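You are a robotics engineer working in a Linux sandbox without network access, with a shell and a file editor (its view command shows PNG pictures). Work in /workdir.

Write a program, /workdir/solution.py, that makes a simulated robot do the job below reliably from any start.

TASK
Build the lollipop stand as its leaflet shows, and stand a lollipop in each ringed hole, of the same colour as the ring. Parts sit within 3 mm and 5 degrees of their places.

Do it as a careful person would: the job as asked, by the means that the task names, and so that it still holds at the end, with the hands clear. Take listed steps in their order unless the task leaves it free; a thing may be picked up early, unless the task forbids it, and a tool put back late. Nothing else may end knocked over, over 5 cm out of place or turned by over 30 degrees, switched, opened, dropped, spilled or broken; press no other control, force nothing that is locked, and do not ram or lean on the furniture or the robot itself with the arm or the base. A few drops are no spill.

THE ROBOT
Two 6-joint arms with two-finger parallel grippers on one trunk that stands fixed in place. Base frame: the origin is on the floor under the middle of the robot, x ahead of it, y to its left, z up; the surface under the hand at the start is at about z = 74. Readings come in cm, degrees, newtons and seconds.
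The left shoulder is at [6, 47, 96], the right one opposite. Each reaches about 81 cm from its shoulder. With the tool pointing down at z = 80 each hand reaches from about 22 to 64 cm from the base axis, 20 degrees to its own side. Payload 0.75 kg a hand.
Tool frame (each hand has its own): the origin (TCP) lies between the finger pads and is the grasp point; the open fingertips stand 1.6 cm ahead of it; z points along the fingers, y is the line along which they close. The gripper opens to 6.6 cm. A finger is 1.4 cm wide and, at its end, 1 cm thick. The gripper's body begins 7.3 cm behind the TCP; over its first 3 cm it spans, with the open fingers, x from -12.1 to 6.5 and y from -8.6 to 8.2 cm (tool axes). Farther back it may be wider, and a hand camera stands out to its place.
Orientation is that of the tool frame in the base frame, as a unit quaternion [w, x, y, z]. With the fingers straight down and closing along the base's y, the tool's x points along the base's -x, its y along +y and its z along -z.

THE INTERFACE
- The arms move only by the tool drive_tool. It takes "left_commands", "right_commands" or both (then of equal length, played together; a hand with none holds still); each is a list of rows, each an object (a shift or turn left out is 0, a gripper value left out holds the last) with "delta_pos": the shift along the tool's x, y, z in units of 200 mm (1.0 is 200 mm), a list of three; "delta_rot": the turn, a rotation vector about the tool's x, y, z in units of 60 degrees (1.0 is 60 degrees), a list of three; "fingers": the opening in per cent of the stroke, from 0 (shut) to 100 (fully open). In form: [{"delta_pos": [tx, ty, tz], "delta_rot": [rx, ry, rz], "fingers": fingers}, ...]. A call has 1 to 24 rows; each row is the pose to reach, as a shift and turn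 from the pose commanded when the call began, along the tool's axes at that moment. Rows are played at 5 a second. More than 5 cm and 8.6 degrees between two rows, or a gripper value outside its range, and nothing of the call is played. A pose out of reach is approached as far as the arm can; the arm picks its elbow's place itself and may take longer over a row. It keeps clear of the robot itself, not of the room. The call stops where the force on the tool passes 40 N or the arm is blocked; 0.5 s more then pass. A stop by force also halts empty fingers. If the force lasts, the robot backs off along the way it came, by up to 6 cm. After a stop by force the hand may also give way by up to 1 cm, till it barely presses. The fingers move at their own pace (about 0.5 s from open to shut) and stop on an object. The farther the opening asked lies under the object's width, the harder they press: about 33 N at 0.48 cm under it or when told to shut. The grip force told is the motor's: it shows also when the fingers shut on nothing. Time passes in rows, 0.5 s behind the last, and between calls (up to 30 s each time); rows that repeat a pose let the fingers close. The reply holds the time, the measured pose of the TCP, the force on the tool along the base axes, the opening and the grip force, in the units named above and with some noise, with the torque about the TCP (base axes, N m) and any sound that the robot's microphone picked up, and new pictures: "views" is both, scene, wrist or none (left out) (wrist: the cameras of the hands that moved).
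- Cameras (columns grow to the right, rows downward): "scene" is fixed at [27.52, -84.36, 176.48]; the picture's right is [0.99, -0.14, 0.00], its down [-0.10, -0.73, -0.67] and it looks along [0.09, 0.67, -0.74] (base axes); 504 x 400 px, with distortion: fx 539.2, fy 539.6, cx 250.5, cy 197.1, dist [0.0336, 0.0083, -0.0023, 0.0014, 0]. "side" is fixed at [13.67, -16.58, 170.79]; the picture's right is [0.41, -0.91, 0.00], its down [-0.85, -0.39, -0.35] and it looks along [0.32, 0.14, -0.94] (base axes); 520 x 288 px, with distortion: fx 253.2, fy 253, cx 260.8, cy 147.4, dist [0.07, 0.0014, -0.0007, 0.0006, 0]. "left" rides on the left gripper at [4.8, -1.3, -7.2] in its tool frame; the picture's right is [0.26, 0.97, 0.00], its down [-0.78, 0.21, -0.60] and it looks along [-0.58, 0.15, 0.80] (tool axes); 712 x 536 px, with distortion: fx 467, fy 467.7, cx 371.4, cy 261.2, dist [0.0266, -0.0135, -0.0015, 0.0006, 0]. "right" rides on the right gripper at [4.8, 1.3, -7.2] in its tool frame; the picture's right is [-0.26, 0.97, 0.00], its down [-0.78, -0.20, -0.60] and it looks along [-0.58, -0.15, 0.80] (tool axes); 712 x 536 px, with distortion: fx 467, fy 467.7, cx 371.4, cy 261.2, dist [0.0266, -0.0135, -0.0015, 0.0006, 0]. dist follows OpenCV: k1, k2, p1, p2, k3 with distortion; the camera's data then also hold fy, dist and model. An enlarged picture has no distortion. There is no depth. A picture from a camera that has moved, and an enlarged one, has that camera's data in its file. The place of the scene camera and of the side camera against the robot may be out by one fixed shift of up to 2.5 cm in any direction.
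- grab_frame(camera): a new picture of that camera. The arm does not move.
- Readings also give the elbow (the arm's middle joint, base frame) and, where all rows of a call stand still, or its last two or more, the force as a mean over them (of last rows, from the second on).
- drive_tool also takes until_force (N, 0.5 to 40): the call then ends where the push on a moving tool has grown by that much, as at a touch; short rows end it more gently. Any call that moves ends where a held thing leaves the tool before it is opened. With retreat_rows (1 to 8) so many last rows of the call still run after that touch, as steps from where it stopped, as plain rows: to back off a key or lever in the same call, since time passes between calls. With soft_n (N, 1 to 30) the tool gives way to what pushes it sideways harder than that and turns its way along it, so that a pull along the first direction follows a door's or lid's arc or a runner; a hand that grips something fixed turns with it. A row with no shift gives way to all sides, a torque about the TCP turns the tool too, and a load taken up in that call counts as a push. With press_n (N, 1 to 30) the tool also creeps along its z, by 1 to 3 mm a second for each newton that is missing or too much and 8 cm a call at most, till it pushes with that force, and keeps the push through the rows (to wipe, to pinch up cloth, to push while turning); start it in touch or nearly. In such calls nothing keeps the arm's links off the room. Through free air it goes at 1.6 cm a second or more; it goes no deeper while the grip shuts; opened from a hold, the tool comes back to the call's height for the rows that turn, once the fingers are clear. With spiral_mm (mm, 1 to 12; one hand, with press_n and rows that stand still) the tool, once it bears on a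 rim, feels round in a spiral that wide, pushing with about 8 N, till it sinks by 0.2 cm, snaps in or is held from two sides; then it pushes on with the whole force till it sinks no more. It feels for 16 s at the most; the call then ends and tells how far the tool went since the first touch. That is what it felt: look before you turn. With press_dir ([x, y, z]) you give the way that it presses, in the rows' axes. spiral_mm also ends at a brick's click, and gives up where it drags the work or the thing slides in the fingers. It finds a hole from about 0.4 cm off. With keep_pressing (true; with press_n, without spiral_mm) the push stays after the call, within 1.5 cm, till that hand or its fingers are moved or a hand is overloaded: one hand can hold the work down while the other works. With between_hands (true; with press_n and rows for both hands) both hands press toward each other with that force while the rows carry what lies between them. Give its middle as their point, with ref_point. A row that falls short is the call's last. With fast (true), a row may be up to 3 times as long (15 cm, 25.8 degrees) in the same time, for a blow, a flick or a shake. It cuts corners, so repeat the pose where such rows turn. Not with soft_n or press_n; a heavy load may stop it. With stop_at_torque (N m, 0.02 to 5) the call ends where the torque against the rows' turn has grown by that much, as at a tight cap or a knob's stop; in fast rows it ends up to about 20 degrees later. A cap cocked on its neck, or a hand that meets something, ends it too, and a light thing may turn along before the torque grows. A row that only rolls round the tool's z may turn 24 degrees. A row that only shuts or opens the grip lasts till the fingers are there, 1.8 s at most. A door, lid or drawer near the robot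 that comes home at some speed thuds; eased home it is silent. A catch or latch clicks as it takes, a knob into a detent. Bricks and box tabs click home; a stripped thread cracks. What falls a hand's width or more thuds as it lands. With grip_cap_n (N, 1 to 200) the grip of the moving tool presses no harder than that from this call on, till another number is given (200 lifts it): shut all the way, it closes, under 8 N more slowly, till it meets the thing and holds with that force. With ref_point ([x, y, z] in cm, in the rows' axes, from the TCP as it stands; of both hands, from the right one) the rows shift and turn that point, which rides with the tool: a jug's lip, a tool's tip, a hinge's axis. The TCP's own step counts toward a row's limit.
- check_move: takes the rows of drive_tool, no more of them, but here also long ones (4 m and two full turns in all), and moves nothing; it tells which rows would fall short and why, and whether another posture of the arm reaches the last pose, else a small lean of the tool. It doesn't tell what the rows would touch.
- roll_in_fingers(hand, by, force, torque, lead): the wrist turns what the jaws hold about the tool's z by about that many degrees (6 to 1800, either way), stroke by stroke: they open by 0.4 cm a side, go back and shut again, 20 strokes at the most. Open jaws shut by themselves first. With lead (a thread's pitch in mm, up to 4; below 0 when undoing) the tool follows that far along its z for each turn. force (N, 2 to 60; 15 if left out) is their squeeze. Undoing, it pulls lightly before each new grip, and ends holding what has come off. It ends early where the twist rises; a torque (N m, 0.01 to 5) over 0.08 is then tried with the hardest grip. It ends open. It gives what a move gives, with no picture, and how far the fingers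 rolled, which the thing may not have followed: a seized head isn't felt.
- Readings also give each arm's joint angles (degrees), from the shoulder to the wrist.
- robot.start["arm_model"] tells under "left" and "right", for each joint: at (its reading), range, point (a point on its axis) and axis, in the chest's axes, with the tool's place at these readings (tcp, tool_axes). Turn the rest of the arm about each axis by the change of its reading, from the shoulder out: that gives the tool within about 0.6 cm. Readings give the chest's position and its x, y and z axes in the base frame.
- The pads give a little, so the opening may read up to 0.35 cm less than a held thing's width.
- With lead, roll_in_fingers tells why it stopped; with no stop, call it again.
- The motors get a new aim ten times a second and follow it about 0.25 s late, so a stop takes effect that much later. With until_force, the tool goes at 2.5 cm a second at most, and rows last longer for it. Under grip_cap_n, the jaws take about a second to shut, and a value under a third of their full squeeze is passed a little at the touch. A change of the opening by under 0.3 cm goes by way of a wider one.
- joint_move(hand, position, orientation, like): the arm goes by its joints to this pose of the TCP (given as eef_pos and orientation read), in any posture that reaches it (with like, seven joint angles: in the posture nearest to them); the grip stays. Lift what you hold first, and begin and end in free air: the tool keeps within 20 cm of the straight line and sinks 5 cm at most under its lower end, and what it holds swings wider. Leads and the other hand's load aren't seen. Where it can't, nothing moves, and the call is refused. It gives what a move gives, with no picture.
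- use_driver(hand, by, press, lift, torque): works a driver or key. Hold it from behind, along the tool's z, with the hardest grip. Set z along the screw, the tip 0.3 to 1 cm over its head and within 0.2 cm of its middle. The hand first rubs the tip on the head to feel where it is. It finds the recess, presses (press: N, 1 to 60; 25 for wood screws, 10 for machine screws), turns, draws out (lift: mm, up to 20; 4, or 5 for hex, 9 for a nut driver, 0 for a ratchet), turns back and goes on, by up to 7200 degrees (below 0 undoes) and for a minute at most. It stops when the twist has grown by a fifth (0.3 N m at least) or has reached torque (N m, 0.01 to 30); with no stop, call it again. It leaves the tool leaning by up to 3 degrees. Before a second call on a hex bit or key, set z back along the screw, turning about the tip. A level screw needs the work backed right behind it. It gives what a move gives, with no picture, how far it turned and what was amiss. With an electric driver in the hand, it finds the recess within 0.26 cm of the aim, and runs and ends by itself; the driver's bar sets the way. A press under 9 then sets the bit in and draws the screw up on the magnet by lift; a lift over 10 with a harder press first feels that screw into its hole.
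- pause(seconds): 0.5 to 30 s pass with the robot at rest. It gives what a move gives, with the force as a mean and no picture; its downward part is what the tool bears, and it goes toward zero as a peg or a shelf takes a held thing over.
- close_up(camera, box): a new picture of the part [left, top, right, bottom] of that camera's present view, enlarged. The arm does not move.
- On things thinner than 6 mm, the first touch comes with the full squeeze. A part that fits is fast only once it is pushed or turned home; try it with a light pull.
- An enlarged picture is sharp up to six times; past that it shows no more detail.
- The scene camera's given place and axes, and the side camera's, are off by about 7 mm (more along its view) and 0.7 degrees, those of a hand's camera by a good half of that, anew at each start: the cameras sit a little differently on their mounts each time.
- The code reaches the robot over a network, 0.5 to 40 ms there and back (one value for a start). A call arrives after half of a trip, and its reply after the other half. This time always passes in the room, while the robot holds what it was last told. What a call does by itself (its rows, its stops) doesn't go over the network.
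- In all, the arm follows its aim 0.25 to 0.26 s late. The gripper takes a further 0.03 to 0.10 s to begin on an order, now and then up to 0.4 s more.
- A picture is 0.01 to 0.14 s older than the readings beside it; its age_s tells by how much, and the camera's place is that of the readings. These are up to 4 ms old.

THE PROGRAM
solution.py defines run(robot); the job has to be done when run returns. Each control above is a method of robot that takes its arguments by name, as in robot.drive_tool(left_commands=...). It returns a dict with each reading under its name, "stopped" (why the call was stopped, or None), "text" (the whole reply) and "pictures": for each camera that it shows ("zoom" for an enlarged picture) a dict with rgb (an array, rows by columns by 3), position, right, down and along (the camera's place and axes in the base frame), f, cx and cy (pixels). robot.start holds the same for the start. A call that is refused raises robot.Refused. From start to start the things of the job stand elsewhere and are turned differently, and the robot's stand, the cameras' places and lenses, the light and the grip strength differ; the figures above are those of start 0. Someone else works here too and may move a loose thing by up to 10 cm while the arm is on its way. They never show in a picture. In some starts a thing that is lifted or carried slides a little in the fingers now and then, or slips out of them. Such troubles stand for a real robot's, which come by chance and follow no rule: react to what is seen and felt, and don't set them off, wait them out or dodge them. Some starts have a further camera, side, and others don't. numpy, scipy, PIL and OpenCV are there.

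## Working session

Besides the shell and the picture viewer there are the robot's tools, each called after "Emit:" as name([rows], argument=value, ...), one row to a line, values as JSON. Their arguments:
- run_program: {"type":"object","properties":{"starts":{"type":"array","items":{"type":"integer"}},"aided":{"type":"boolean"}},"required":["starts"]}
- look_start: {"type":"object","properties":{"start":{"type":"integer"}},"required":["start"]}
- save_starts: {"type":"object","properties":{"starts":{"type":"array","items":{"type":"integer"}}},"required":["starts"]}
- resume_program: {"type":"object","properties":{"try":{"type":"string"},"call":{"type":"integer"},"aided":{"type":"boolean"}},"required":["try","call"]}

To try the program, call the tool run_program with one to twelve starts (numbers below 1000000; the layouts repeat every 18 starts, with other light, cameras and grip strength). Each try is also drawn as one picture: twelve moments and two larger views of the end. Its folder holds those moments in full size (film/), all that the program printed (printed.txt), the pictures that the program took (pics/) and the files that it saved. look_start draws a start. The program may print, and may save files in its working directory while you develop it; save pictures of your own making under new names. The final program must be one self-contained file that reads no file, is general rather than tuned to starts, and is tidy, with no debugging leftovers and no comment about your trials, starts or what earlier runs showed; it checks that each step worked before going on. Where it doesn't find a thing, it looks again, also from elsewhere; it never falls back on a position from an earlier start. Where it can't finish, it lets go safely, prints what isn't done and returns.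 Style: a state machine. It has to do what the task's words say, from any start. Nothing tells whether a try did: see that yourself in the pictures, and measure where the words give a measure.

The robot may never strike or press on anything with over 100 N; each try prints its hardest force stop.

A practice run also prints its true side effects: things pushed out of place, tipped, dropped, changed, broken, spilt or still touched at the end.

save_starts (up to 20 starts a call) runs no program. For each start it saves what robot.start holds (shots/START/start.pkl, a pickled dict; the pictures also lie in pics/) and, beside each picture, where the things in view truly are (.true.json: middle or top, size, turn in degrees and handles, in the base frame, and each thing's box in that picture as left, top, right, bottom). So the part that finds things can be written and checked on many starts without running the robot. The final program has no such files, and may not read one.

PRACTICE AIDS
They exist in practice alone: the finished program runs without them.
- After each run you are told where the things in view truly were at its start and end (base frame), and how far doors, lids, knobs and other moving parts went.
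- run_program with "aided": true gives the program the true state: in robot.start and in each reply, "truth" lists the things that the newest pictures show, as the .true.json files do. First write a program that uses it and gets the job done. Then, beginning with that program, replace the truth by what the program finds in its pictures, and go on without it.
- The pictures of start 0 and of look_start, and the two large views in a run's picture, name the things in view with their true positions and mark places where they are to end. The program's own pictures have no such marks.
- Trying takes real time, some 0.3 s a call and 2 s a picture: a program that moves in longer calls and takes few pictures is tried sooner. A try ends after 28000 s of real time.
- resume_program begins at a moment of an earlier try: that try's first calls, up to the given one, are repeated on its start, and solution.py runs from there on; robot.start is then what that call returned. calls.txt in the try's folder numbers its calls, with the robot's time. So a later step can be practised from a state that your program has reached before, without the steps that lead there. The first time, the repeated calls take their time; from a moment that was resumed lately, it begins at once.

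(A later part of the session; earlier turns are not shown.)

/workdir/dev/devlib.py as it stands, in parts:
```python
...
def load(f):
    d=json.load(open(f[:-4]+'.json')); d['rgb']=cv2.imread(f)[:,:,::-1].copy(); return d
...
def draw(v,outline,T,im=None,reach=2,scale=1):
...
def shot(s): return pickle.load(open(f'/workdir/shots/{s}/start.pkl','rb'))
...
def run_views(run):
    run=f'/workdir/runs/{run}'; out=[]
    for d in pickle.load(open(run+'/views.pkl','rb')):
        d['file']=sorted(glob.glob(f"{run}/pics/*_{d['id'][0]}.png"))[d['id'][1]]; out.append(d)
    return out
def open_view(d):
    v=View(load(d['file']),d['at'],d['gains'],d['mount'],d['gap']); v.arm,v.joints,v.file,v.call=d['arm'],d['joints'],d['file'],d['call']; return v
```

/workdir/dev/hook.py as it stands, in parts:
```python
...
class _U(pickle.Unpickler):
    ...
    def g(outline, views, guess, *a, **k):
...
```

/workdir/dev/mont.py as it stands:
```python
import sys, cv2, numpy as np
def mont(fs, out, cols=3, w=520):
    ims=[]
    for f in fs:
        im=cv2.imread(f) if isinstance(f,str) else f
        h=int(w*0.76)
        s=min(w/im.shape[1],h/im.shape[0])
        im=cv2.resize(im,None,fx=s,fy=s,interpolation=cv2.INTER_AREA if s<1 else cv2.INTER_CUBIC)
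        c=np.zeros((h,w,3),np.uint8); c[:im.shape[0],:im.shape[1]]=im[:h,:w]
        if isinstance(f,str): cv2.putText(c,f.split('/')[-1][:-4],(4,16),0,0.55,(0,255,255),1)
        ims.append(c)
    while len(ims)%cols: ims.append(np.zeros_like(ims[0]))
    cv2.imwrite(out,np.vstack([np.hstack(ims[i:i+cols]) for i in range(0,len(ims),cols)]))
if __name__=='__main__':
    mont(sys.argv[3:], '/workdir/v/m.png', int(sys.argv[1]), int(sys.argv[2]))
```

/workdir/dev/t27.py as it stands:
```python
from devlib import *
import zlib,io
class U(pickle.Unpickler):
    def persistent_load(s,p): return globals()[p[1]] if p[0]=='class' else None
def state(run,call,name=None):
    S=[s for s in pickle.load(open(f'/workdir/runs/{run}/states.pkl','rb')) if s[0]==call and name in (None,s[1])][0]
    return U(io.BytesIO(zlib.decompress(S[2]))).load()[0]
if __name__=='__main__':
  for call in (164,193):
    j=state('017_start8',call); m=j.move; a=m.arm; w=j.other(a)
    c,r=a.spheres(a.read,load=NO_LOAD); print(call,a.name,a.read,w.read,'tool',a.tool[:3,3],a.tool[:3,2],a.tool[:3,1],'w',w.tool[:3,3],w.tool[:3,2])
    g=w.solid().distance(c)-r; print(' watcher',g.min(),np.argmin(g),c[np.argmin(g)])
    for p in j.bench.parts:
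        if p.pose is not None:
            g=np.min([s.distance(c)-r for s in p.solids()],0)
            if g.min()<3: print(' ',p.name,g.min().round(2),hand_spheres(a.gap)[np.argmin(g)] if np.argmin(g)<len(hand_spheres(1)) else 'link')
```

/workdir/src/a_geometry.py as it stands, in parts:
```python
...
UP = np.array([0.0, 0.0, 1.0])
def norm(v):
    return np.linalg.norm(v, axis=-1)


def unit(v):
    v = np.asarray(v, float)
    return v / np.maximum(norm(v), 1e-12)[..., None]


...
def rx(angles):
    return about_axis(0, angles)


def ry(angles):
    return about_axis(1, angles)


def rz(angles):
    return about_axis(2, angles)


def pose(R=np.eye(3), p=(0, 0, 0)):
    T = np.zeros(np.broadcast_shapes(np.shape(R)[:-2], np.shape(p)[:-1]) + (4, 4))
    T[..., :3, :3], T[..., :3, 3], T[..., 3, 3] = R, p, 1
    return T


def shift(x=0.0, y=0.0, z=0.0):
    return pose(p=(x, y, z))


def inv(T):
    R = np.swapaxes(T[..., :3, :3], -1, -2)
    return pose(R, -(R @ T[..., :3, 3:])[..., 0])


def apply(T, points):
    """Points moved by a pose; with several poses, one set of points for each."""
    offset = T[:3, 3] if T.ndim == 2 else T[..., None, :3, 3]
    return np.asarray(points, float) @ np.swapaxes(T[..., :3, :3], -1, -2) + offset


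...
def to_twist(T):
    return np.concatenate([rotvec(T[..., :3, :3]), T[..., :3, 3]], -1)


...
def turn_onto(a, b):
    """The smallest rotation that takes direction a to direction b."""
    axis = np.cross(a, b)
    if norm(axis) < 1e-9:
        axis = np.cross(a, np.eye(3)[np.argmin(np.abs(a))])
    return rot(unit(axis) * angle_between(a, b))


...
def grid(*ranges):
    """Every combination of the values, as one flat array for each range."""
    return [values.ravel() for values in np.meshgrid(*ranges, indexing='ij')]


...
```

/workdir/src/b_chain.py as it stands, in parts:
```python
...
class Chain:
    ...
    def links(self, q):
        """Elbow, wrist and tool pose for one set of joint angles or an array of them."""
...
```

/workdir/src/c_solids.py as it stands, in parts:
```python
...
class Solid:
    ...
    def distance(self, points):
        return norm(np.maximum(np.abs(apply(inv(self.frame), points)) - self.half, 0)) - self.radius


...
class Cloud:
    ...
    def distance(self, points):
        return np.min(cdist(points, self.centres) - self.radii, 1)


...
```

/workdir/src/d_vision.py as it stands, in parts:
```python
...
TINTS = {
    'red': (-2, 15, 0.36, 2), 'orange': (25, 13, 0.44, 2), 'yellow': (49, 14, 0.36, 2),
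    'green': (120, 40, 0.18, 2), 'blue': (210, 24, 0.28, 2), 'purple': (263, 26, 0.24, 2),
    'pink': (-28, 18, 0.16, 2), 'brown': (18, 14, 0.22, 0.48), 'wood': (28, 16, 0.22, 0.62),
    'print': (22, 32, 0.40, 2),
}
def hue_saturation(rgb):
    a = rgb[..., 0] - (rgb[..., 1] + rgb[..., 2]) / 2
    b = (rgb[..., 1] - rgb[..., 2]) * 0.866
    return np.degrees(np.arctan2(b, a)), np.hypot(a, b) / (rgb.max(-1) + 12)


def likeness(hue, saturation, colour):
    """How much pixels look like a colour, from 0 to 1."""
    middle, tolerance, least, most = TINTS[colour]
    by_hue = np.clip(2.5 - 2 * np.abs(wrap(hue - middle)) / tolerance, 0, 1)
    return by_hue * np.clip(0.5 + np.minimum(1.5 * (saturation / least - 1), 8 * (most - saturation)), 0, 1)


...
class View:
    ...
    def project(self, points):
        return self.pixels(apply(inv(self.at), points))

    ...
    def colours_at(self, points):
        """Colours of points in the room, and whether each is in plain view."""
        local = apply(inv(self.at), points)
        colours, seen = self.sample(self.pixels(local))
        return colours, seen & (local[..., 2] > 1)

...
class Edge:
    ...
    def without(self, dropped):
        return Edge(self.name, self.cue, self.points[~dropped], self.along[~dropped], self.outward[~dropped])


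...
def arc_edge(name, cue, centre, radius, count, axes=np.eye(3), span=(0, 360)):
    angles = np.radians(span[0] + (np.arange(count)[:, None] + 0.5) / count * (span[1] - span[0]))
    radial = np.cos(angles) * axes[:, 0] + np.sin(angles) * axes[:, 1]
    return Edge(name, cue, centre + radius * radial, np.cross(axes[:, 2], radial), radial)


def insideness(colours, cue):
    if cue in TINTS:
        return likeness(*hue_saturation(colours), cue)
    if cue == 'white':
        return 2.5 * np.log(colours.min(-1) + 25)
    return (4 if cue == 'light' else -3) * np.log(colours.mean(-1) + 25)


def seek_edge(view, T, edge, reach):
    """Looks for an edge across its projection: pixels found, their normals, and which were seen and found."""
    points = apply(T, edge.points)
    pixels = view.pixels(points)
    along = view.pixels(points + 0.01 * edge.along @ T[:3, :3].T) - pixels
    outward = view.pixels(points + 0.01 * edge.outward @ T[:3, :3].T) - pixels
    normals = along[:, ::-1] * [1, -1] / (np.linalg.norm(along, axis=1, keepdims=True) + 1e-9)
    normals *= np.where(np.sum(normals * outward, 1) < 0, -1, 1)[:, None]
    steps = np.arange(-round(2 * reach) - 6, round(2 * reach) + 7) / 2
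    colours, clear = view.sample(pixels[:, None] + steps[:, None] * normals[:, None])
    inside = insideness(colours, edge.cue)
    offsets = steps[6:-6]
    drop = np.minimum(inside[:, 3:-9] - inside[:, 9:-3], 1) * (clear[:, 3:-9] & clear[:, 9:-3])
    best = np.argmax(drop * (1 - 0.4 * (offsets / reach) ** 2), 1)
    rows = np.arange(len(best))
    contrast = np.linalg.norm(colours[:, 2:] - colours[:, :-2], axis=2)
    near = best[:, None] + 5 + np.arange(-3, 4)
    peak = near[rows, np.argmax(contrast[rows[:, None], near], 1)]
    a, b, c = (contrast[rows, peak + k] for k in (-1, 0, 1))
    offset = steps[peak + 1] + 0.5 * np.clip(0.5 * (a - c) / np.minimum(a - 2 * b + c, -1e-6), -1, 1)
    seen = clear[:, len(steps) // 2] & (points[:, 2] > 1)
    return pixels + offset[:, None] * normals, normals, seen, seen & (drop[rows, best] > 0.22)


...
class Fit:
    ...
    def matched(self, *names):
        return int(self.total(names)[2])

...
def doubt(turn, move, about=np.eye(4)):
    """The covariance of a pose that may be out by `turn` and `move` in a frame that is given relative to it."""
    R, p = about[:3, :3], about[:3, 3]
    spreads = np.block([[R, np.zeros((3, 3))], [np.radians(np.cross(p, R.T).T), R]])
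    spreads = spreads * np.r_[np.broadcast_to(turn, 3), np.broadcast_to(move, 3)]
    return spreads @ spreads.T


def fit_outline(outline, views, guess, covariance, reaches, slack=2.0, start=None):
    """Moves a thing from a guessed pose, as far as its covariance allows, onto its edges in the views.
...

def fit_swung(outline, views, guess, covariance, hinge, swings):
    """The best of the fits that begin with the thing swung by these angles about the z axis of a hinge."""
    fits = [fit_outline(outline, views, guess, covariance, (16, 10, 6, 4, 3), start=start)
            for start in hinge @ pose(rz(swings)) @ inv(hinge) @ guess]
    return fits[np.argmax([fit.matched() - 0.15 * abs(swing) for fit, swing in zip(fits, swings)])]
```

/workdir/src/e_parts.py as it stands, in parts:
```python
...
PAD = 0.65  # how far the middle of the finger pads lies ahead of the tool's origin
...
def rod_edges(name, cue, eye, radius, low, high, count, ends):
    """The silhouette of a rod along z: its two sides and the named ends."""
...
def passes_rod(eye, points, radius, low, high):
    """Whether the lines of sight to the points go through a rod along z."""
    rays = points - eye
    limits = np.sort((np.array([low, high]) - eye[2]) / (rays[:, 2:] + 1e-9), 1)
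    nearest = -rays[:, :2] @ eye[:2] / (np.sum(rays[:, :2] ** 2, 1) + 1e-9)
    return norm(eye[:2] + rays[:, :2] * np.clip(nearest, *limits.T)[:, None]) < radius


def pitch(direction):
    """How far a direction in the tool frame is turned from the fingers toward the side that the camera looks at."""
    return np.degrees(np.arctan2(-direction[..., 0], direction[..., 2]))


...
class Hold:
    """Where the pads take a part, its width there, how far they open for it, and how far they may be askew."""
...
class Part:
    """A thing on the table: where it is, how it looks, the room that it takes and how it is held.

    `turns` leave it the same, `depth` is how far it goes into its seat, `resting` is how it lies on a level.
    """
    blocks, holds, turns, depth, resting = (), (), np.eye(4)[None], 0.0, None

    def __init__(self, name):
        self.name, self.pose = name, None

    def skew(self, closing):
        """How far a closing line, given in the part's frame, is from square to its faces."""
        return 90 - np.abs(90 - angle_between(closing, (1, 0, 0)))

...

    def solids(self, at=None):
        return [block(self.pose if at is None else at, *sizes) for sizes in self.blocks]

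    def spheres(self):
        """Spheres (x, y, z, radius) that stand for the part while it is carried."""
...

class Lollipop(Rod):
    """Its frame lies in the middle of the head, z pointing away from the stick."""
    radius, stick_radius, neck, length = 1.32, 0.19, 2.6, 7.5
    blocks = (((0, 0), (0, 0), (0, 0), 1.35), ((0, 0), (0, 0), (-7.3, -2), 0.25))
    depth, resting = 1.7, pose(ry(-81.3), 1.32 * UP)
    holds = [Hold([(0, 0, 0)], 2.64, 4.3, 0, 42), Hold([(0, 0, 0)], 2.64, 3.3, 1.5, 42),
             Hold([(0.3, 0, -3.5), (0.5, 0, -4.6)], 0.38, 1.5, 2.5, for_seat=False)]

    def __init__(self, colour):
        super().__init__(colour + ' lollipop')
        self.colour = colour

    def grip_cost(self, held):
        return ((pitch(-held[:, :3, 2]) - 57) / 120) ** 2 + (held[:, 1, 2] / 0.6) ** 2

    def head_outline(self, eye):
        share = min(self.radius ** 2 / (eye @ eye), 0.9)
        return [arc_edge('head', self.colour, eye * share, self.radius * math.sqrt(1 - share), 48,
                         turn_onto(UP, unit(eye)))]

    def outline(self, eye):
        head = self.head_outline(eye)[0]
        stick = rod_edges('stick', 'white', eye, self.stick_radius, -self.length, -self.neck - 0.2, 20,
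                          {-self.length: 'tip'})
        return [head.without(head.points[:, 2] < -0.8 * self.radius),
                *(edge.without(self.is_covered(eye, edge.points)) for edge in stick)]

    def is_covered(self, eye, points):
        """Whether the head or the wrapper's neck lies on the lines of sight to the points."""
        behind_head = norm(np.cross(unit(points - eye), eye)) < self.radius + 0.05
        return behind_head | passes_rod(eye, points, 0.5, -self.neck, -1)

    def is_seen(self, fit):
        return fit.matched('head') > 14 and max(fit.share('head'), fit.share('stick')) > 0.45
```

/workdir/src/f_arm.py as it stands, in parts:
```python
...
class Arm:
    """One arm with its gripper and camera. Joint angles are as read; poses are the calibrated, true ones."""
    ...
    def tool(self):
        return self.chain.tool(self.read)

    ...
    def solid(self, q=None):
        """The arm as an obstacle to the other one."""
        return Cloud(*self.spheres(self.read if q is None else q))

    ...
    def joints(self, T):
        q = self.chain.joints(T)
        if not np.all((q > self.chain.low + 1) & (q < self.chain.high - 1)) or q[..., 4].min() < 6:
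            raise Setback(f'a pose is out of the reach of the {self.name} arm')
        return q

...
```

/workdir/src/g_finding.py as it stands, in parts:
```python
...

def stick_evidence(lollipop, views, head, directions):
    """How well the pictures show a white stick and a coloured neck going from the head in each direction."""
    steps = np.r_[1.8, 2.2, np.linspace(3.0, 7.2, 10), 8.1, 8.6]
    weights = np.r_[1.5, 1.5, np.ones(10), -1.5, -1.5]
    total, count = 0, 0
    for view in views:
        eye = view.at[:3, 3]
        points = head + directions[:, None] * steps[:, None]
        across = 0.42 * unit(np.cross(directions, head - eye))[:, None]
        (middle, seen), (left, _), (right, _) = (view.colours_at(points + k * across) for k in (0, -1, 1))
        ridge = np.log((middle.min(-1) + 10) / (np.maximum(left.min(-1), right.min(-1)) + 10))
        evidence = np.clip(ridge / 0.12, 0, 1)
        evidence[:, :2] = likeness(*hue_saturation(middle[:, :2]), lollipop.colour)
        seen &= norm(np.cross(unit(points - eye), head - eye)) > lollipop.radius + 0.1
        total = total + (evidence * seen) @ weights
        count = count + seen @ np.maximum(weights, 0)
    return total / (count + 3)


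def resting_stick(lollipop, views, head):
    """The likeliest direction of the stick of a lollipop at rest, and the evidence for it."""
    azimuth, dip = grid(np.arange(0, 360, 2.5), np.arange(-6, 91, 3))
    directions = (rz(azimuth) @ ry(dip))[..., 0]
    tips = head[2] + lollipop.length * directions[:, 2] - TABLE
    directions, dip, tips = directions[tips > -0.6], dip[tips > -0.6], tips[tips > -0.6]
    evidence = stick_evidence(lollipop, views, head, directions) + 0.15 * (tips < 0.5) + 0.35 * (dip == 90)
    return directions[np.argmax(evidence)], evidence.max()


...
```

```bash
cd /workdir/dev; python3 - <<'E'
from devlib import *
L=pickle.load(open('/workdir/runs/017_start8/log.pkl','rb'))
for n,name,kw,r in L:
    if name=='drive_tool' and 'cmd' in r and (27<=n<=42 or n>=60):
        h,c,q=r['cmd']; o='left' if h=='right' else 'right'
        print(n+123,h[0],len(kw[h+'_commands']),r['clock'],'dq',(c-q).round(1),'F',r[h+'_wrist_force'],'oF',r[o+'_wrist_force'],r[o+'_eef_pos'], r[h+'_joint angles'] if n in (31,33,37,65,66,67) else '',[k for k in r if 'joints allow' in k or k not in L[0][3] and 'eef' not in k][3:4] if 0 else '')
E
```

```text
150 r 2 388.5 dq [ 3.8  2.4 -6.8 -6.1  7.4  6. ] F [1.9, 0.2, 0.1] oF [0.4, 0.8, -0.2] [49.52, 0.02, 96.71]  
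152 l 2 394.8 dq [ 0.4  0.  -0.4  1.3 -0.3 -0.4] F [-2.8, 0.2, 1.2] oF [1.8, 0.3, 0.2] [36.09, -51.33, 103.29]  
153 l 7 396.8 dq [-0.  -0.2  0.1  0.2 -0.7  0. ] F [-4.1, 1.6, 0.8] oF [0.8, -0.4, 1.1] [36.07, -51.34, 103.27]  
154 l 7 399.1 dq [-0.1 -0.  -0.2  1.2 -0.4 -0.7] F [-4.2, 1.3, 0.8] oF [1.7, -0.5, 0.9] [36.05, -51.34, 103.26] [15.1, 55.5, 0.0, 68.9, 49.0, 37.6, -82.1] 
155 l 2 400.2 dq [-0.1 -0.  -0.2  1.3 -0.3 -0.8] F [-3.0, 1.7, 2.6] oF [1.4, 0.4, 0.5] [36.04, -51.34, 103.26]  
156 l 5 401.7 dq [ 0.  -1.9  1.   0.4 -0.3 -0. ] F [5.1, -1.4, -1.5] oF [0.7, -0.5, -0.5] [36.03, -51.32, 103.24] [15.2, 51.8, 0.0, 69.3, 45.4, 40.6, -76.9] 
158 l 4 408.9 dq [-0.  -0.2  0.3 -0.2 -0.8 -0.1] F [-2.3, 4.1, -0.6] oF [1.3, -0.3, 1.1] [36.0, -51.33, 103.22]  
159 l 7 410.9 dq [-0.2 -0.2  1.4  0.2 -0.9 -0.5] F [1.6, -1.1, 1.4] oF [0.7, 0.7, -0.3] [35.99, -51.34, 103.22]  
160 r 21 417.9 dq [ 0.2 -1.4 -0.1 -1.  -2.   5.2] F [-2.5, 0.0, 1.2] oF [0.6, 0.7, 0.8] [49.03, -9.18, 94.44] [4.8, 34.1, 0.0, 113.5, 97.8, 88.0, -16.7] 
161 r 8 420.1 dq [ 0.7 -2.  -2.4 -6.5 -6.1  8.9] F [2.0, 0.6, -0.9] oF [1.4, -1.7, 1.2] [48.99, -9.29, 94.42]  
162 l 9 422.8 dq [-0.4 -1.9  1.8  0.5 -0.7 -1. ] F [4.5, -7.0, 1.4] oF [3.0, 0.8, -1.2] [39.62, -16.88, 97.46]  
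163 l 7 424.7 dq [-0.4 -2.6  2.3  0.7 -1.3 -1. ] F [2.7, -4.7, -0.7] oF [3.0, -0.2, -0.1] [39.6, -16.89, 97.47]  
164 l 7 426.6 dq [-0.3 -2.5  2.3  0.6 -1.3 -1.1] F [5.0, -7.9, 0.6] oF [2.0, 0.2, -1.8] [39.58, -16.86, 97.45]  
165 l 7 428.5 dq [-0.4 -2.2  2.4  0.7 -1.6 -1.2] F [4.9, -7.1, 1.2] oF [1.9, 0.1, -0.3] [39.56, -16.86, 97.44]  
184 r 17 476.4 dq [-0.3 -0.3 -1.4  3.3 -2.6 -3.8] F [-0.7, -2.2, 0.8] oF [1.7, 0.3, -0.2] [36.4, 50.48, 104.67]  
185 r 7 478.3 dq [-0.4 -0.6 -1.   3.3 -2.4 -3.6] F [-1.9, -3.4, 1.2] oF [1.2, -0.1, 1.7] [36.4, 50.49, 104.67]  
186 l 17 484.6 dq [-0.2  0.4 -0.8  0.  -0.1  0.2] F [-4.0, 2.4, 0.2] oF [-1.4, -1.7, 0.7] [48.86, -3.69, 93.19]  
188 l 4 491.4 dq [ 0.3  0.3  0.1  0.2 -0.   0.1] F [-0.9, 0.6, 0.8] oF [-1.3, -2.0, 0.9] [48.91, -3.7, 93.2] [25.9, 47.3, 0.0, 69.0, 72.1, 76.5, -22.2] 
189 r 7 493.8 dq [-0.4 -0.1 -1.7  4.  -1.8 -4.4] F [-0.9, -3.0, 1.4] oF [-1.0, 0.9, 0.5] [46.96, 6.58, 91.18] [62.3, 44.8, 0.0, 83.0, -105.3, 65.9, -53.6] 
190 r 7 495.8 dq [-0.6 -0.4 -0.9  3.2 -2.1 -3.5] F [-1.6, -1.9, 0.6] oF [-1.8, 0.9, 0.9] [46.95, 6.58, 91.16] [62.4, 45.3, 0.0, 81.5, -104.7, 66.2, -54.3] 
191 r 7 497.7 dq [-0.5 -0.2 -1.4  3.6 -2.2 -4.2] F [-1.7, -3.0, 0.6] oF [-0.5, -0.7, 0.8] [46.96, 6.59, 91.13]  
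192 r 7 499.6 dq [-0.6  0.  -1.7  3.6 -2.2 -4. ] F [-1.5, -2.9, 1.1] oF [-0.8, 0.3, 1.4] [46.96, 6.6, 91.11]  
193 r 7 501.5 dq [-0.4  0.  -1.6  3.8 -1.9 -4.2] F [-3.1, -3.1, -0.1] oF [-0.7, 0.4, 0.0] [46.97, 6.63, 91.09]  
194 r 7 503.5 dq [-0.5 -0.2 -1.2  3.5 -2.  -3.8] F [-2.1, -2.3, 0.8] oF [-1.1, -0.3, 0.4] [46.97, 6.63, 91.06]  
195 r 2 504.4 dq [-0.4 -0.1 -0.8  3.8 -2.1 -3.6] F [-2.4, -2.9, 3.8] oF [-0.2, 0.0, 0.6] [46.97, 6.64, 91.05]  
196 r 2 505.3 dq [-0.3  0.1 -0.3  4.5 -2.9 -3.7] F [-2.4, -3.3, 7.0] oF [-1.3, 0.5, 1.5] [46.97, 6.64, 91.04]  
197 r 14 508.7 dq [-0.1  0.1  0.1  4.6 -3.  -4.1] F [-0.8, -1.1, 7.4] oF [0.2, 0.0, 0.5] [46.98, 6.64, 91.01]  
198 r 14 512.0 dq [-0.   0.4  0.7  5.  -3.3 -3.9] F [-1.2, -0.4, 11.4] oF [-0.5, 0.1, -0.1] [46.98, 6.65, 90.98]  
```

```bash
cd /workdir/dev; python3 - <<'E'
from devlib import *
import collections
L=pickle.load(open('/workdir/runs/017_start8/log.pkl','rb'))
print(collections.Counter(k for *_,r in L for k in r if not k.startswith(('left_','right_','chest','clock','stopped'))))
for n,name,kw,r in L:
    if name=='drive_tool':
        h='right' if 'right_commands' in kw else 'left'
        if h=='right' and 22<n<61: print(n+123,h[0],len(kw[h+'_commands']),r['clock'],'dq',(r['cmd'][1]-r['cmd'][2]).round(1) if 'cmd' in r else '',r['right_joint angles'],r['right_eef_pos'],r["right joints allow a turn about the tool's z of"] if "right joints allow a turn about the tool's z of" in r else '')
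j=Arm(type('R',(),dict(start=shot(8))),'right'); print(j.chain.low,j.chain.high)
E
```

```text
Counter({'cmd': 63, "right joints allow a turn about the tool's z of": 44, "left joints allow a turn about the tool's z of": 27, 'taken': 5, 'right hand out of reach, approached as far as the arm can': 1, 'heard': 1})
146 r 2 380.2 dq [-0.1  1.8  1.6  1.  -1.1  0.5] [53.8, 28.4, 0.0, 102.5, -98.3, 50.3, -52.3] [49.78, -13.01, 93.22] [220.0, -120.0]
147 r 6 382.0 dq [-0.2 -1.6 -1.5  5.4 -2.3 -7.2] [59.0, 24.7, 0.0, 111.0, -99.7, 55.6, -45.3] [45.05, -13.58, 93.14] [220.0, -130.0]
149 r 24 387.6 dq  [-11.3, -28.0, 0.0, 126.6, 6.0, 52.7, -51.2] [36.19, -51.32, 103.4] [220.0, -120.0]
150 r 2 388.5 dq [ 3.8  2.4 -6.8 -6.1  7.4  6. ] [-11.3, -28.0, 0.0, 126.6, 6.0, 52.7, -51.2] [36.15, -51.31, 103.35] [220.0, -120.0]
160 r 21 417.9 dq [ 0.2 -1.4 -0.1 -1.  -2.   5.2] [4.8, 34.1, 0.0, 113.5, 97.8, 88.0, -16.7] [44.71, -23.92, 93.01] [190.0, -150.0]
161 r 8 420.1 dq [ 0.7 -2.  -2.4 -6.5 -6.1  8.9] [31.4, 2.7, 0.0, 136.2, 138.9, 38.5, -20.1] [39.65, -16.87, 97.47] [190.0, -150.0]
170 r 3 438.2 dq [ 0.5 -1.9 -2.6 -6.7 -6.   9. ] [31.6, 2.5, 0.0, 136.4, 139.1, 38.4, -20.2] [39.51, -16.83, 97.47] [190.0, -150.0]
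173 r 3 443.5 dq [ 0.6 -1.9 -2.6 -6.4 -6.2  8.9] [31.7, 2.4, 0.0, 136.5, 139.1, 38.4, -20.3] [39.48, -16.83, 97.48] [190.0, -150.0]
175 r 24 454.3 dq  [22.3, 40.5, 0.0, 74.1, 4.5, 63.0, 56.6] [53.69, -25.96, 82.53] [110.0, -230.0]
176 r 2 455.2 dq [ 0.1  1.2 -2.2 -1.   4.6  1.3] [22.3, 42.7, 0.0, 72.8, 4.5, 63.6, 56.6] [53.69, -25.96, 81.17] [110.0, -230.0]
177 r 7 457.2 dq [ 0.3  0.9 -0.9 -0.7  4.6  0.6] [22.5, 45.5, 0.0, 72.9, 4.3, 60.4, 57.2] [53.94, -25.76, 78.59] [110.0, -230.0]
178 r 7 459.4 dq [ 0.2  0.6 -0.5 -0.8  4.   0.9] [22.7, 49.1, 0.0, 72.0, 4.4, 59.3, 57.1] [53.6, -25.67, 75.72] [110.0, -230.0]
179 r 8 461.5 dq [ 0.2  0.6 -0.4 -0.4  4.   0.3] [22.7, 48.9, 0.0, 72.0, 3.7, 59.3, 58.0] [53.81, -25.86, 75.94] [110.0, -230.0]
180 r 8 463.7 dq [ 0.3  0.6 -0.3 -0.5  3.9  0.8] [22.6, 48.8, 0.0, 72.0, 4.0, 59.3, 57.2] [53.74, -25.84, 75.92] [110.0, -230.0]
181 r 2 464.8 dq [ 0.2  0.6 -0.4 -0.5  4.   0.7] [22.6, 48.9, 0.0, 72.0, 4.0, 59.3, 57.2] [53.71, -25.81, 75.91] [110.0, -230.0]
182 r 5 466.3 dq [ 0.1 -0.3 -1.9 -1.   4.9  1.1] [22.7, 44.1, 0.0, 73.0, 4.5, 59.4, 57.0] [54.5, -25.33, 79.8] [110.0, -230.0]
183 r 24 472.4 dq  [59.8, 17.2, 0.0, 91.7, -51.7, 81.2, -7.9] [40.46, -18.63, 100.64] [180.0, -160.0]
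[-175. -104.    2. -175. -105. -175.] [175.  70. 178. 175. 126. 175.]
```

```bash
cd /workdir/dev; cat > t28.py <<'E'
from t27 import *
for run in sys.argv[1:]:
  L=pickle.load(open(f'/workdir/runs/{run}/log.pkl','rb'))
  for n,name,kw,r in L:
    for k in r:
        if 'reach' in k or k=='heard' or (k=='stopped' and r[k]): print(run,n,r['clock'],k,r[k])
E
python3 t28.py 017_start8 016_start8 015_start8 014_start8 013_start8 012_start1 011_start{1,2,3,4,6,7,13,17}; python3 - <<'E'
from t27 import *
j=state('017_start8',148,'choose'); a,w=j.arms
c,r=a.spheres(a.read); g=w.solid().distance(c)-r; print(g.min(),np.argmin(g),c[np.argmin(g)],a.read,w.read,a.tool[:3,3],w.tool[:3,3]); print(a.chain.links(a.read)[:2],w.chain.links(w.read)[:2])
j=state('017_start8',145,'release'); a,w=j.arms; m=j.move
print(a.joints(m.goal@inv(m.held)@shift(z=-5)),a.command)
E
```

```text
017_start8 23 380.2 right hand out of reach, approached as far as the arm can row 1 (row 1: the arm can't take that pose from this posture; short by 0.0 cm and 4.0 degrees)
017_start8 24 382.0 heard thud
8.314180533040695 42 [37.13 -6.89 97.44] [ 58.97  24.7  111.01 -99.65  55.54 -45.26] [-33.12  39.85  78.17 -97.96  51.68 -63.2 ] [ 44.99 -13.78  93.04] [50.59  0.64 98.09]
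(array([ 15.17, -31.91, 120.8 ]), array([ 26.05, -13.93,  99.38])) (array([ 26.05,  34.41, 115.32]), array([ 48.51,  20.23, 101.39]))
[ 58.57  23.9  108.88 -94.49  52.89 -52.45] [ 53.62  30.27 104.01 -97.08  49.16 -52.  ]
```

```bash
cd /workdir; python3 - <<'E'
import json,glob
d=json.load(open(sorted(glob.glob('shots/0/pics/*scene.true.json'))[0]))
print(d.keys()); print({k:v for k,v in d.items() if k!='things'})
for t in d['things']:
    if 'brown' in t['name'] or 'base' in t['name'] or 'red' in t['name']: print(t)
E
cd dev; cat > t29.py <<'E'
from t27 import *
F=pickle.load(open('/workdir/runs/017_start8/fits.pkl','rb')); V={d['id']:d for d in run_views('017_start8')}
ims=[]
for i,box in ((2,(250,230,500,420)),(22,(290,280,540,470)),(21,(250,180,650,480)),(0,(150,60,650,440))):
    f=F[i]; v=open_view(V[f['views'][0][0]]); held=inv(v.at@inv(v.mount))@f['pose']; print(i,pitch(-held[:3,2]),held[:3,3],held[1,2]*57)
    ims.append(load(v.file)['rgb'][box[1]:box[3],box[0]:box[2],::-1].copy())
mont(ims,'/workdir/v/m.png',4,450)
E
rm -f ../v/m.png; python3 t29.py
```

```text
dict_keys(['time_s', 'things'])
{'time_s': 0.0}
{'name': 'red lollipop', 'centre': [37.8, 27.6, 74.9], 'size': [2.7, 2.6, 8.8], 'yaw': 121.0, 'tilt': 81, 'foot_top_z': [72.9, 76.8], 'box': [227, 133, 249, 150]}
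{'name': 'brown lollipop', 'centre': [43.4, 14.7, 78.8], 'size': [2.7, 2.6, 8.8], 'yaw': -129.0, 'tilt': 2, 'foot_top_z': [74.3, 83.3], 'box': [257, 149, 268, 172]}
{'name': 'stand base', 'centre': [46.8, -3.5, 75.3], 'size': [22.0, 12.0, 2.6], 'yaw': -90.0, 'tilt': 0, 'foot_top_z': [74.0, 76.6], 'box': [256, 185, 323, 265]}
2 66.35336414545871 [0.15 0.03 0.22] 0.11371896495363386
22 82.66945769647411 [0.66 0.03 0.35] 4.337840047671914
21 86.67474418071461 [0.56 0.01 0.59] 3.890464902138614
0 65.4429938554174 [-0.04 -0.43  3.62] 6.215177649385616
```

View /workdir/v/m.png

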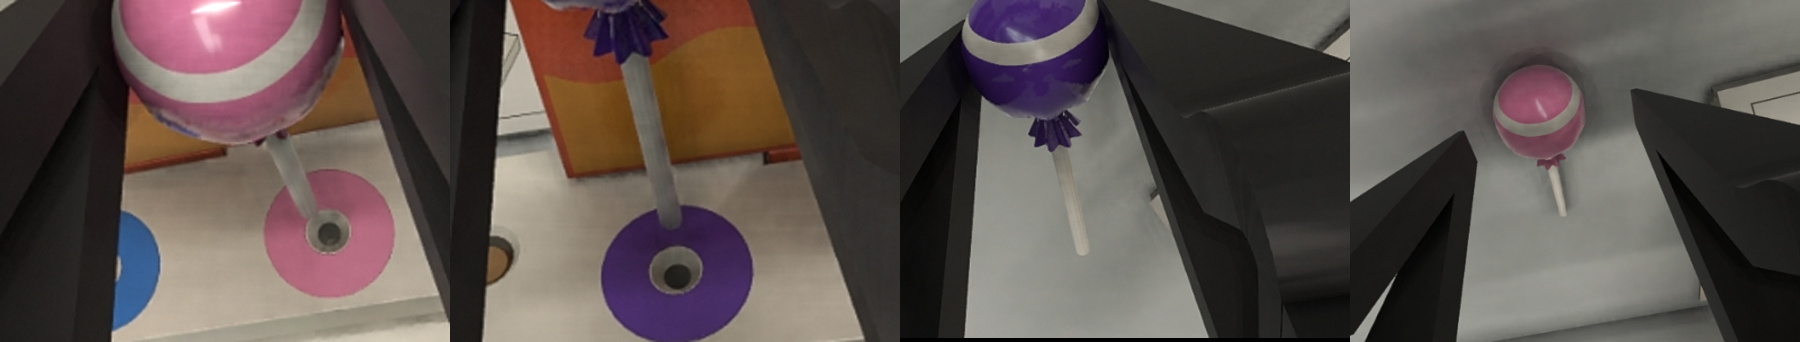

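```bash
cd /workdir; python3 - <<'E'
def sub(f,a,b):
    s=open(f).read(); assert s.count(a)==1,(f,a,s.count(a)); open(f,'w').write(s.replace(a,b))
sub('src/d_vision.py','''def insideness(colours, cue):
    if cue in TINTS:
        return likeness(*hue_saturation(colours), cue)
    if cue == 'white':
        return 2.5 * np.log(colours.min(-1) + 25)
    return (4 if cue == 'light' else -3) * np.log(colours.mean(-1) + 25)
''','''def stands_out(inner, outer, cue):
    """How well two colours suit the two sides of an edge, up to 1. A 'plain' thing may be lighter or darker."""
    if cue in TINTS:
        return likeness(*hue_saturation(inner), cue) - likeness(*hue_saturation(outer), cue)
    ratios = np.log((inner + 25) / (outer + 25))
    if cue == 'light':
        return np.minimum(4 * ratios.mean(-1), 1)
    plain = np.clip(3 - 10 * hue_saturation(inner)[1], 0, 1) * np.clip(inner.mean(-1) / 25 - 2, 0, 1)
    return plain * np.minimum(np.maximum(7 * ratios.max(-1), -4 * ratios.min(-1)), 1)
''')
sub('src/d_vision.py','''    inside = insideness(colours, edge.cue)
    offsets = steps[6:-6]
    drop = np.minimum(inside[:, 3:-9] - inside[:, 9:-3], 1) * (clear[:, 3:-9] & clear[:, 9:-3])
''','''    offsets = steps[6:-6]
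    drop = stands_out(colours[:, 3:-9], colours[:, 9:-3], edge.cue) * (clear[:, 3:-9] & clear[:, 9:-3])
''')
sub('src/e_parts.py',"rod_edges('stick', 'white'","rod_edges('stick', 'plain'")
E
cd dev; cat > t30.py <<'E'
from t27 import *
for run in ('017_start8','016_start8','015_start8','014_start8'):
  try: F=pickle.load(open(f'/workdir/runs/{run}/fits.pkl','rb'))
  except: continue
  V={d['id']:d for d in run_views(run)}
  for i,f in enumerate(F):
    if f['kind']=='Lollipop' and f['state'] in('approach','grasp','align') and len(f['views'])==1:
        v=open_view(V[f['views'][0][0]]); v.at=f['views'][0][1]; L=Lollipop(f['name'].split()[0])
        G=fit_outline(L.head_outline,[v],f['pose'],doubt(0.01,3),(8,5,3,2)); eye=v.at[:3,3]; p=G.pose[:3,3]
        if f['state']=='approach': print(run,i,L.colour,'z %.2f'%p[2],'r if z=75.33: %.3f'%(L.radius*(eye[2]-75.33)/(eye[2]-p[2])),G.counts['head'])
        else: print('      in hand',apply(inv(v.at@inv(v.mount)),p),G.counts['head'])
E
python3 t30.py
```

```text
017_start8 0 pink z 75.95 r if z=75.33: 1.410 [48. 48. 38.]
      in hand [0.24 0.06 0.04] [48. 28. 22.]
      in hand [0.12 0.01 0.29] [48. 29. 23.]
017_start8 10 blue z 75.77 r if z=75.33: 1.440 [48. 48. 37.]
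      in hand [0.19 0.03 0.61] [48. 34. 28.]
      in hand [-0.02  0.12  1.13] [48. 35. 15.]
017_start8 20 purple z 75.80 r if z=75.33: 1.375 [48. 48. 39.]
      in hand [0.59 0.02 0.51] [48. 32. 27.]
      in hand [0.69 0.04 0.3 ] [48. 32. 23.]
016_start8 39 pink z 75.97 r if z=75.33: 1.413 [48. 48. 42.]
```

```bash
cd /workdir; python3 - <<'E'
def sub(f,a,b):
    s=open(f).read(); assert s.count(a)==1,(f,a,s.count(a)); open(f,'w').write(s.replace(a,b))
# move the swung fit into Part
s=open('src/d_vision.py').read(); a=s.index('\n\ndef fit_swung'); open('src/d_vision.py','w').write(s[:a])
sub('src/e_parts.py','''    def solids(self, at=None):''','''    def refit(self, views, guess, covariance, hinge):
        """Fits the part near a guess; it may have swung about the z axis of a hinge."""
        swings = range(-18, 19, 6)
        fits = [fit_outline(self.outline, views, guess, covariance, (16, 10, 6, 4, 3), start=start)
                for start in hinge @ pose(rz(swings)) @ inv(hinge) @ guess]
        return fits[np.argmax([fit.matched() - 0.15 * abs(swing) for fit, swing in zip(fits, swings)])]

    def solids(self, at=None):''')
s=open('src/e_parts.py').read(); a=s.index('class Lollipop(Rod)')
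s=s[:a]+'''class Lollipop(Rod):
    """Its frame lies in the middle of the head, z pointing away from the stick."""
    radius, stick_radius, neck, length = 1.36, 0.19, 2.6, 7.5
    blocks = (((0, 0), (0, 0), (0, 0), 1.35), ((0, 0), (0, 0), (-7.3, -2), 0.25))
    depth, drop, resting = 1.45, 0.3, pose(ry(-81.2), 1.35 * UP)
    holds = [Hold([(0, 0, 0)], 2.64, 4.3, 0, 42), Hold([(0, 0, 0)], 2.64, 3.3, 1.5, 42),
             Hold([(0.3, 0, -3.5), (0.5, 0, -4.6)], 0.38, 1.5, 2.5, for_seat=False)]

    def __init__(self, colour):
        super().__init__(colour + ' lollipop')
        self.colour = colour

    def grip_cost(self, held):
        """The hand's own camera has to see the tip, between the fingers and past the head."""
        angle, skew = pitch(-held[:, :3, 2]), np.abs(held[:, 1, 2])
        return np.where((angle > 58) & (angle < 100) & (skew < 0.2), ((angle - 74) / 16) ** 2 + (skew / 0.15) ** 2, np.inf)

    def head_outline(self, eye):
        share = min(self.radius ** 2 / (eye @ eye), 0.9)
        return [arc_edge('head', self.colour, eye * share, self.radius * math.sqrt(1 - share), 48,
                         turn_onto(UP, unit(eye)))]

    def outline(self, eye):
        head = self.head_outline(eye)[0]
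        stick = rod_edges('stick', 'plain', eye, self.stick_radius, -self.length, -self.neck - 0.2, 20,
                          {-self.length: 'tip'})
        return [head.without(head.points[:, 2] < -0.8 * self.radius),
                *(edge.without(self.is_covered(eye, edge.points)) for edge in stick)]

    def is_covered(self, eye, points):
        """Whether the head or the wrapper's neck lies on the lines of sight to the points."""
        behind_head = norm(np.cross(unit(points - eye), eye)) < self.radius + 0.05
        return behind_head | passes_rod(eye, points, 0.5, -self.neck, -1)

    def stick_evidence(self, views, head, directions, margin):
        """How well the pictures show a coloured neck and a stick that goes from the head in each direction."""
        steps = np.r_[1.8, 2.2, np.linspace(3.0, 7.0, 9), [self.length] * 3]
        beyond = np.r_[np.zeros(12), margin, 2 * margin]
        weights = np.r_[1.5, 1.5, np.ones(9), 2, -2, -1]
        total, count = 0, 0
        for view in views:
            eye = view.at[:3, 3]
            points = head + directions[:, None] * steps[:, None]
            across = unit(np.cross(directions, head - eye))[:, None]
            points += np.cross(unit(points - eye), across) * beyond[:, None]
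            (middle, seen), *sides = (view.colours_at(points + k * margin * across) for k in (0, -1, 1))
            evidence = np.clip(np.minimum(*(stands_out(middle, side, 'plain') for side, _ in sides)), 0, 1)
            evidence[:, :2] = likeness(*hue_saturation(middle[:, :2]), self.colour)
            seen &= norm(np.cross(unit(points - eye), head - eye)) > self.radius + 0.1
            total = total + (evidence * seen) @ weights
            count = count + seen @ np.maximum(weights, 0)
        return total / (count + 3)

    def refit(self, views, guess, covariance, hinge):
        head = fit_outline(self.head_outline, views, guess, covariance, (28, 16, 9, 5, 3)).pose[:3, 3]
        stick = -guess[:3, 2]
        across = unit(np.cross(hinge[:3, 2], stick))
        swing, sway = grid(np.arange(-36, 36.1, 0.75), np.arange(-8, 8.1, 0.5))
        directions = (rz(swing) @ ry(sway))[..., 0] @ np.array([stick, across, np.cross(stick, across)])
        scores = self.stick_evidence(views, head, directions, 0.33) - (swing / 120) ** 2 - (sway / 25) ** 2
        guess = pose(turn_onto(stick, directions[np.argmax(scores)]) @ guess[:3, :3], head)
        return fit_outline(self.outline, views, guess, doubt((2, 2, 0.01), 0.04), (5, 4, 3))

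    def is_seen(self, fit):
        return fit.matched('head') > 12 and max(fit.share('head'), fit.share('stick')) > 0.45
'''
open('src/e_parts.py','w').write(s)
sub('src/e_parts.py','''    `turns` leave it the same, `depth` is how far it goes into its seat, `resting` is how it lies on a level.
    """
    blocks, holds, turns, depth, resting = (), (), np.eye(4)[None], 0.0, None''','''    `turns` leave it the same, and `resting` is how it lies on a level. It goes into its seat by `depth`,
    of which it may slide the last `drop` by itself.
    """
    blocks, holds, turns, depth, drop, resting = (), (), np.eye(4)[None], 0.0, 0.0, None''')
s=open('src/g_finding.py').read(); a=s.index('def stick_evidence'); b=s.index('def resting_stick')
open('src/g_finding.py','w').write((s[:a]+s[b:]).replace('stick_evidence(lollipop, views, head, directions)','lollipop.stick_evidence(views, head, directions, 0.42)'))
E
cd dev; cat > t31.py <<'E'
from t27 import *
run='017_start8'; F=pickle.load(open(f'/workdir/runs/{run}/fits.pkl','rb')); V={d['id']:d for d in run_views(run)}; ims=[]
for i in (0,10,20,1,2,21,22,19):
    f=F[i]; v=open_view(V[f['views'][0][0]]); v.at=f['views'][0][1]; L=Lollipop(f['name'].split()[0]); tool=v.at@inv(v.mount); g=f['guess']; t0=time.time()
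    if f['state']=='approach': h=pose(p=g[:3,3]); G=L.refit([v],g,doubt((0.7,0.7,8),(0.4,0.4,0.1),inv(g)@h),h)
    elif f['state']=='release': G=L.refit([v],g,doubt(2,0.4),pose(rx(90)))
    else: G=L.refit([v],g,doubt((2,4,2),(0.3,0.05,0.3),inv(g)@tool@shift(z=PAD)),tool@pose(rx(-90),PAD*UP))
    held=inv(tool)@G.pose; print(i,to_twist(inv(g)@G.pose),'pitch %.1f'%pitch(-held[:3,2]),held[:3,3],{str(k):c[1:].astype(int).tolist() for k,c in G.counts.items()},'%.2fs'%(time.time()-t0))
    im=draw(v,L.outline,G.pose,scale=2); uv=v.project(apply(G.pose,[(0,0,0),(0,0,-7.5)])); lo=np.clip(uv.min(0)-75,0,700).astype(int)*2; hi=(uv.max(0)+75).astype(int)*2; ims.append(im[lo[1]:hi[1],lo[0]:hi[0]].copy())
mont(ims,'/workdir/v/m.png',4,400)
E
rm -f ../v/m.png; python3 t31.py; cat mont.py
```

```text
0 [-6.29  0.27 -0.04  0.17 -0.11 -0.02] pitch 65.1 [-0.08 -0.43  3.59] {'tip': [6, 6], 'head': [48, 39], 'stick': [36, 35]} 0.12s
10 [-1.44  3.89 -0.06  0.16 -0.05  0.06] pitch 33.5 [0.18 0.16 3.24] {'tip': [3, 1], 'head': [48, 35], 'stick': [21, 11]} 0.08s
20 [-0.11  0.37 -0.    0.01  0.01 -0.01] pitch 82.8 [ 0.53 -1.23  3.34] {'tip': [6, 6], 'head': [48, 37], 'stick': [38, 38]} 0.09s
1 [-0.6   0.67 -0.01  0.25  0.01  0.17] pitch 64.6 [0.05 0.01 0.35] {'tip': [6, 6], 'head': [28, 25], 'stick': [32, 25]} 0.09s
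2 [ 1.41 -5.94  0.06 -0.08 -0.01 -0.17] pitch 69.9 [0.06 0.02 0.31] {'tip': [6, 5], 'head': [29, 24], 'stick': [34, 29]} 0.08s
21 [-4.34  0.43 -0.05 -0.18 -0.03  0.42] pitch 84.4 [ 0.43 -0.03  0.79] {'tip': [6, 6], 'head': [32, 28], 'stick': [38, 35]} 0.08s
22 [ 0.78 -6.01 -0.03  0.02 -0.01 -0.03] pitch 92.7 [ 0.53 -0.    0.57] {'tip': [6, 5], 'head': [30, 21], 'stick': [38, 27]} 0.09s
19 [-6.01  8.18 -0.07 -0.28 -0.22  0.31] pitch 56.1 [-3.89  1.21 14.23] {'tip': [6, 5], 'head': [48, 42], 'stick': [38, 35]} 0.08s
import sys, cv2, numpy as np
def mont(fs, out, cols=3, w=520):
    ims=[]
    for f in fs:
        im=cv2.imread(f) if isinstance(f,str) else f
        h=int(w*0.76)
        s=min(w/im.shape[1],h/im.shape[0])
        im=cv2.resize(im,None,fx=s,fy=s,interpolation=cv2.INTER_AREA if s<1 else cv2.INTER_CUBIC)
        c=np.zeros((h,w,3),np.uint8); c[:im.shape[0],:im.shape[1]]=im[:h,:w]
        if isinstance(f,str): cv2.putText(c,f.split('/')[-1][:-4],(4,16),0,0.55,(0,255,255),1)
        ims.append(c)
    while len(ims)%cols: ims.append(np.zeros_like(ims[0]))
    cv2.imwrite(out,np.vstack([np.hstack(ims[i:i+cols]) for i in range(0,len(ims),cols)]))
if __name__=='__main__':
    mont(sys.argv[3:], '/workdir/v/m.png', int(sys.argv[1]), int(sys.argv[2]))
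```

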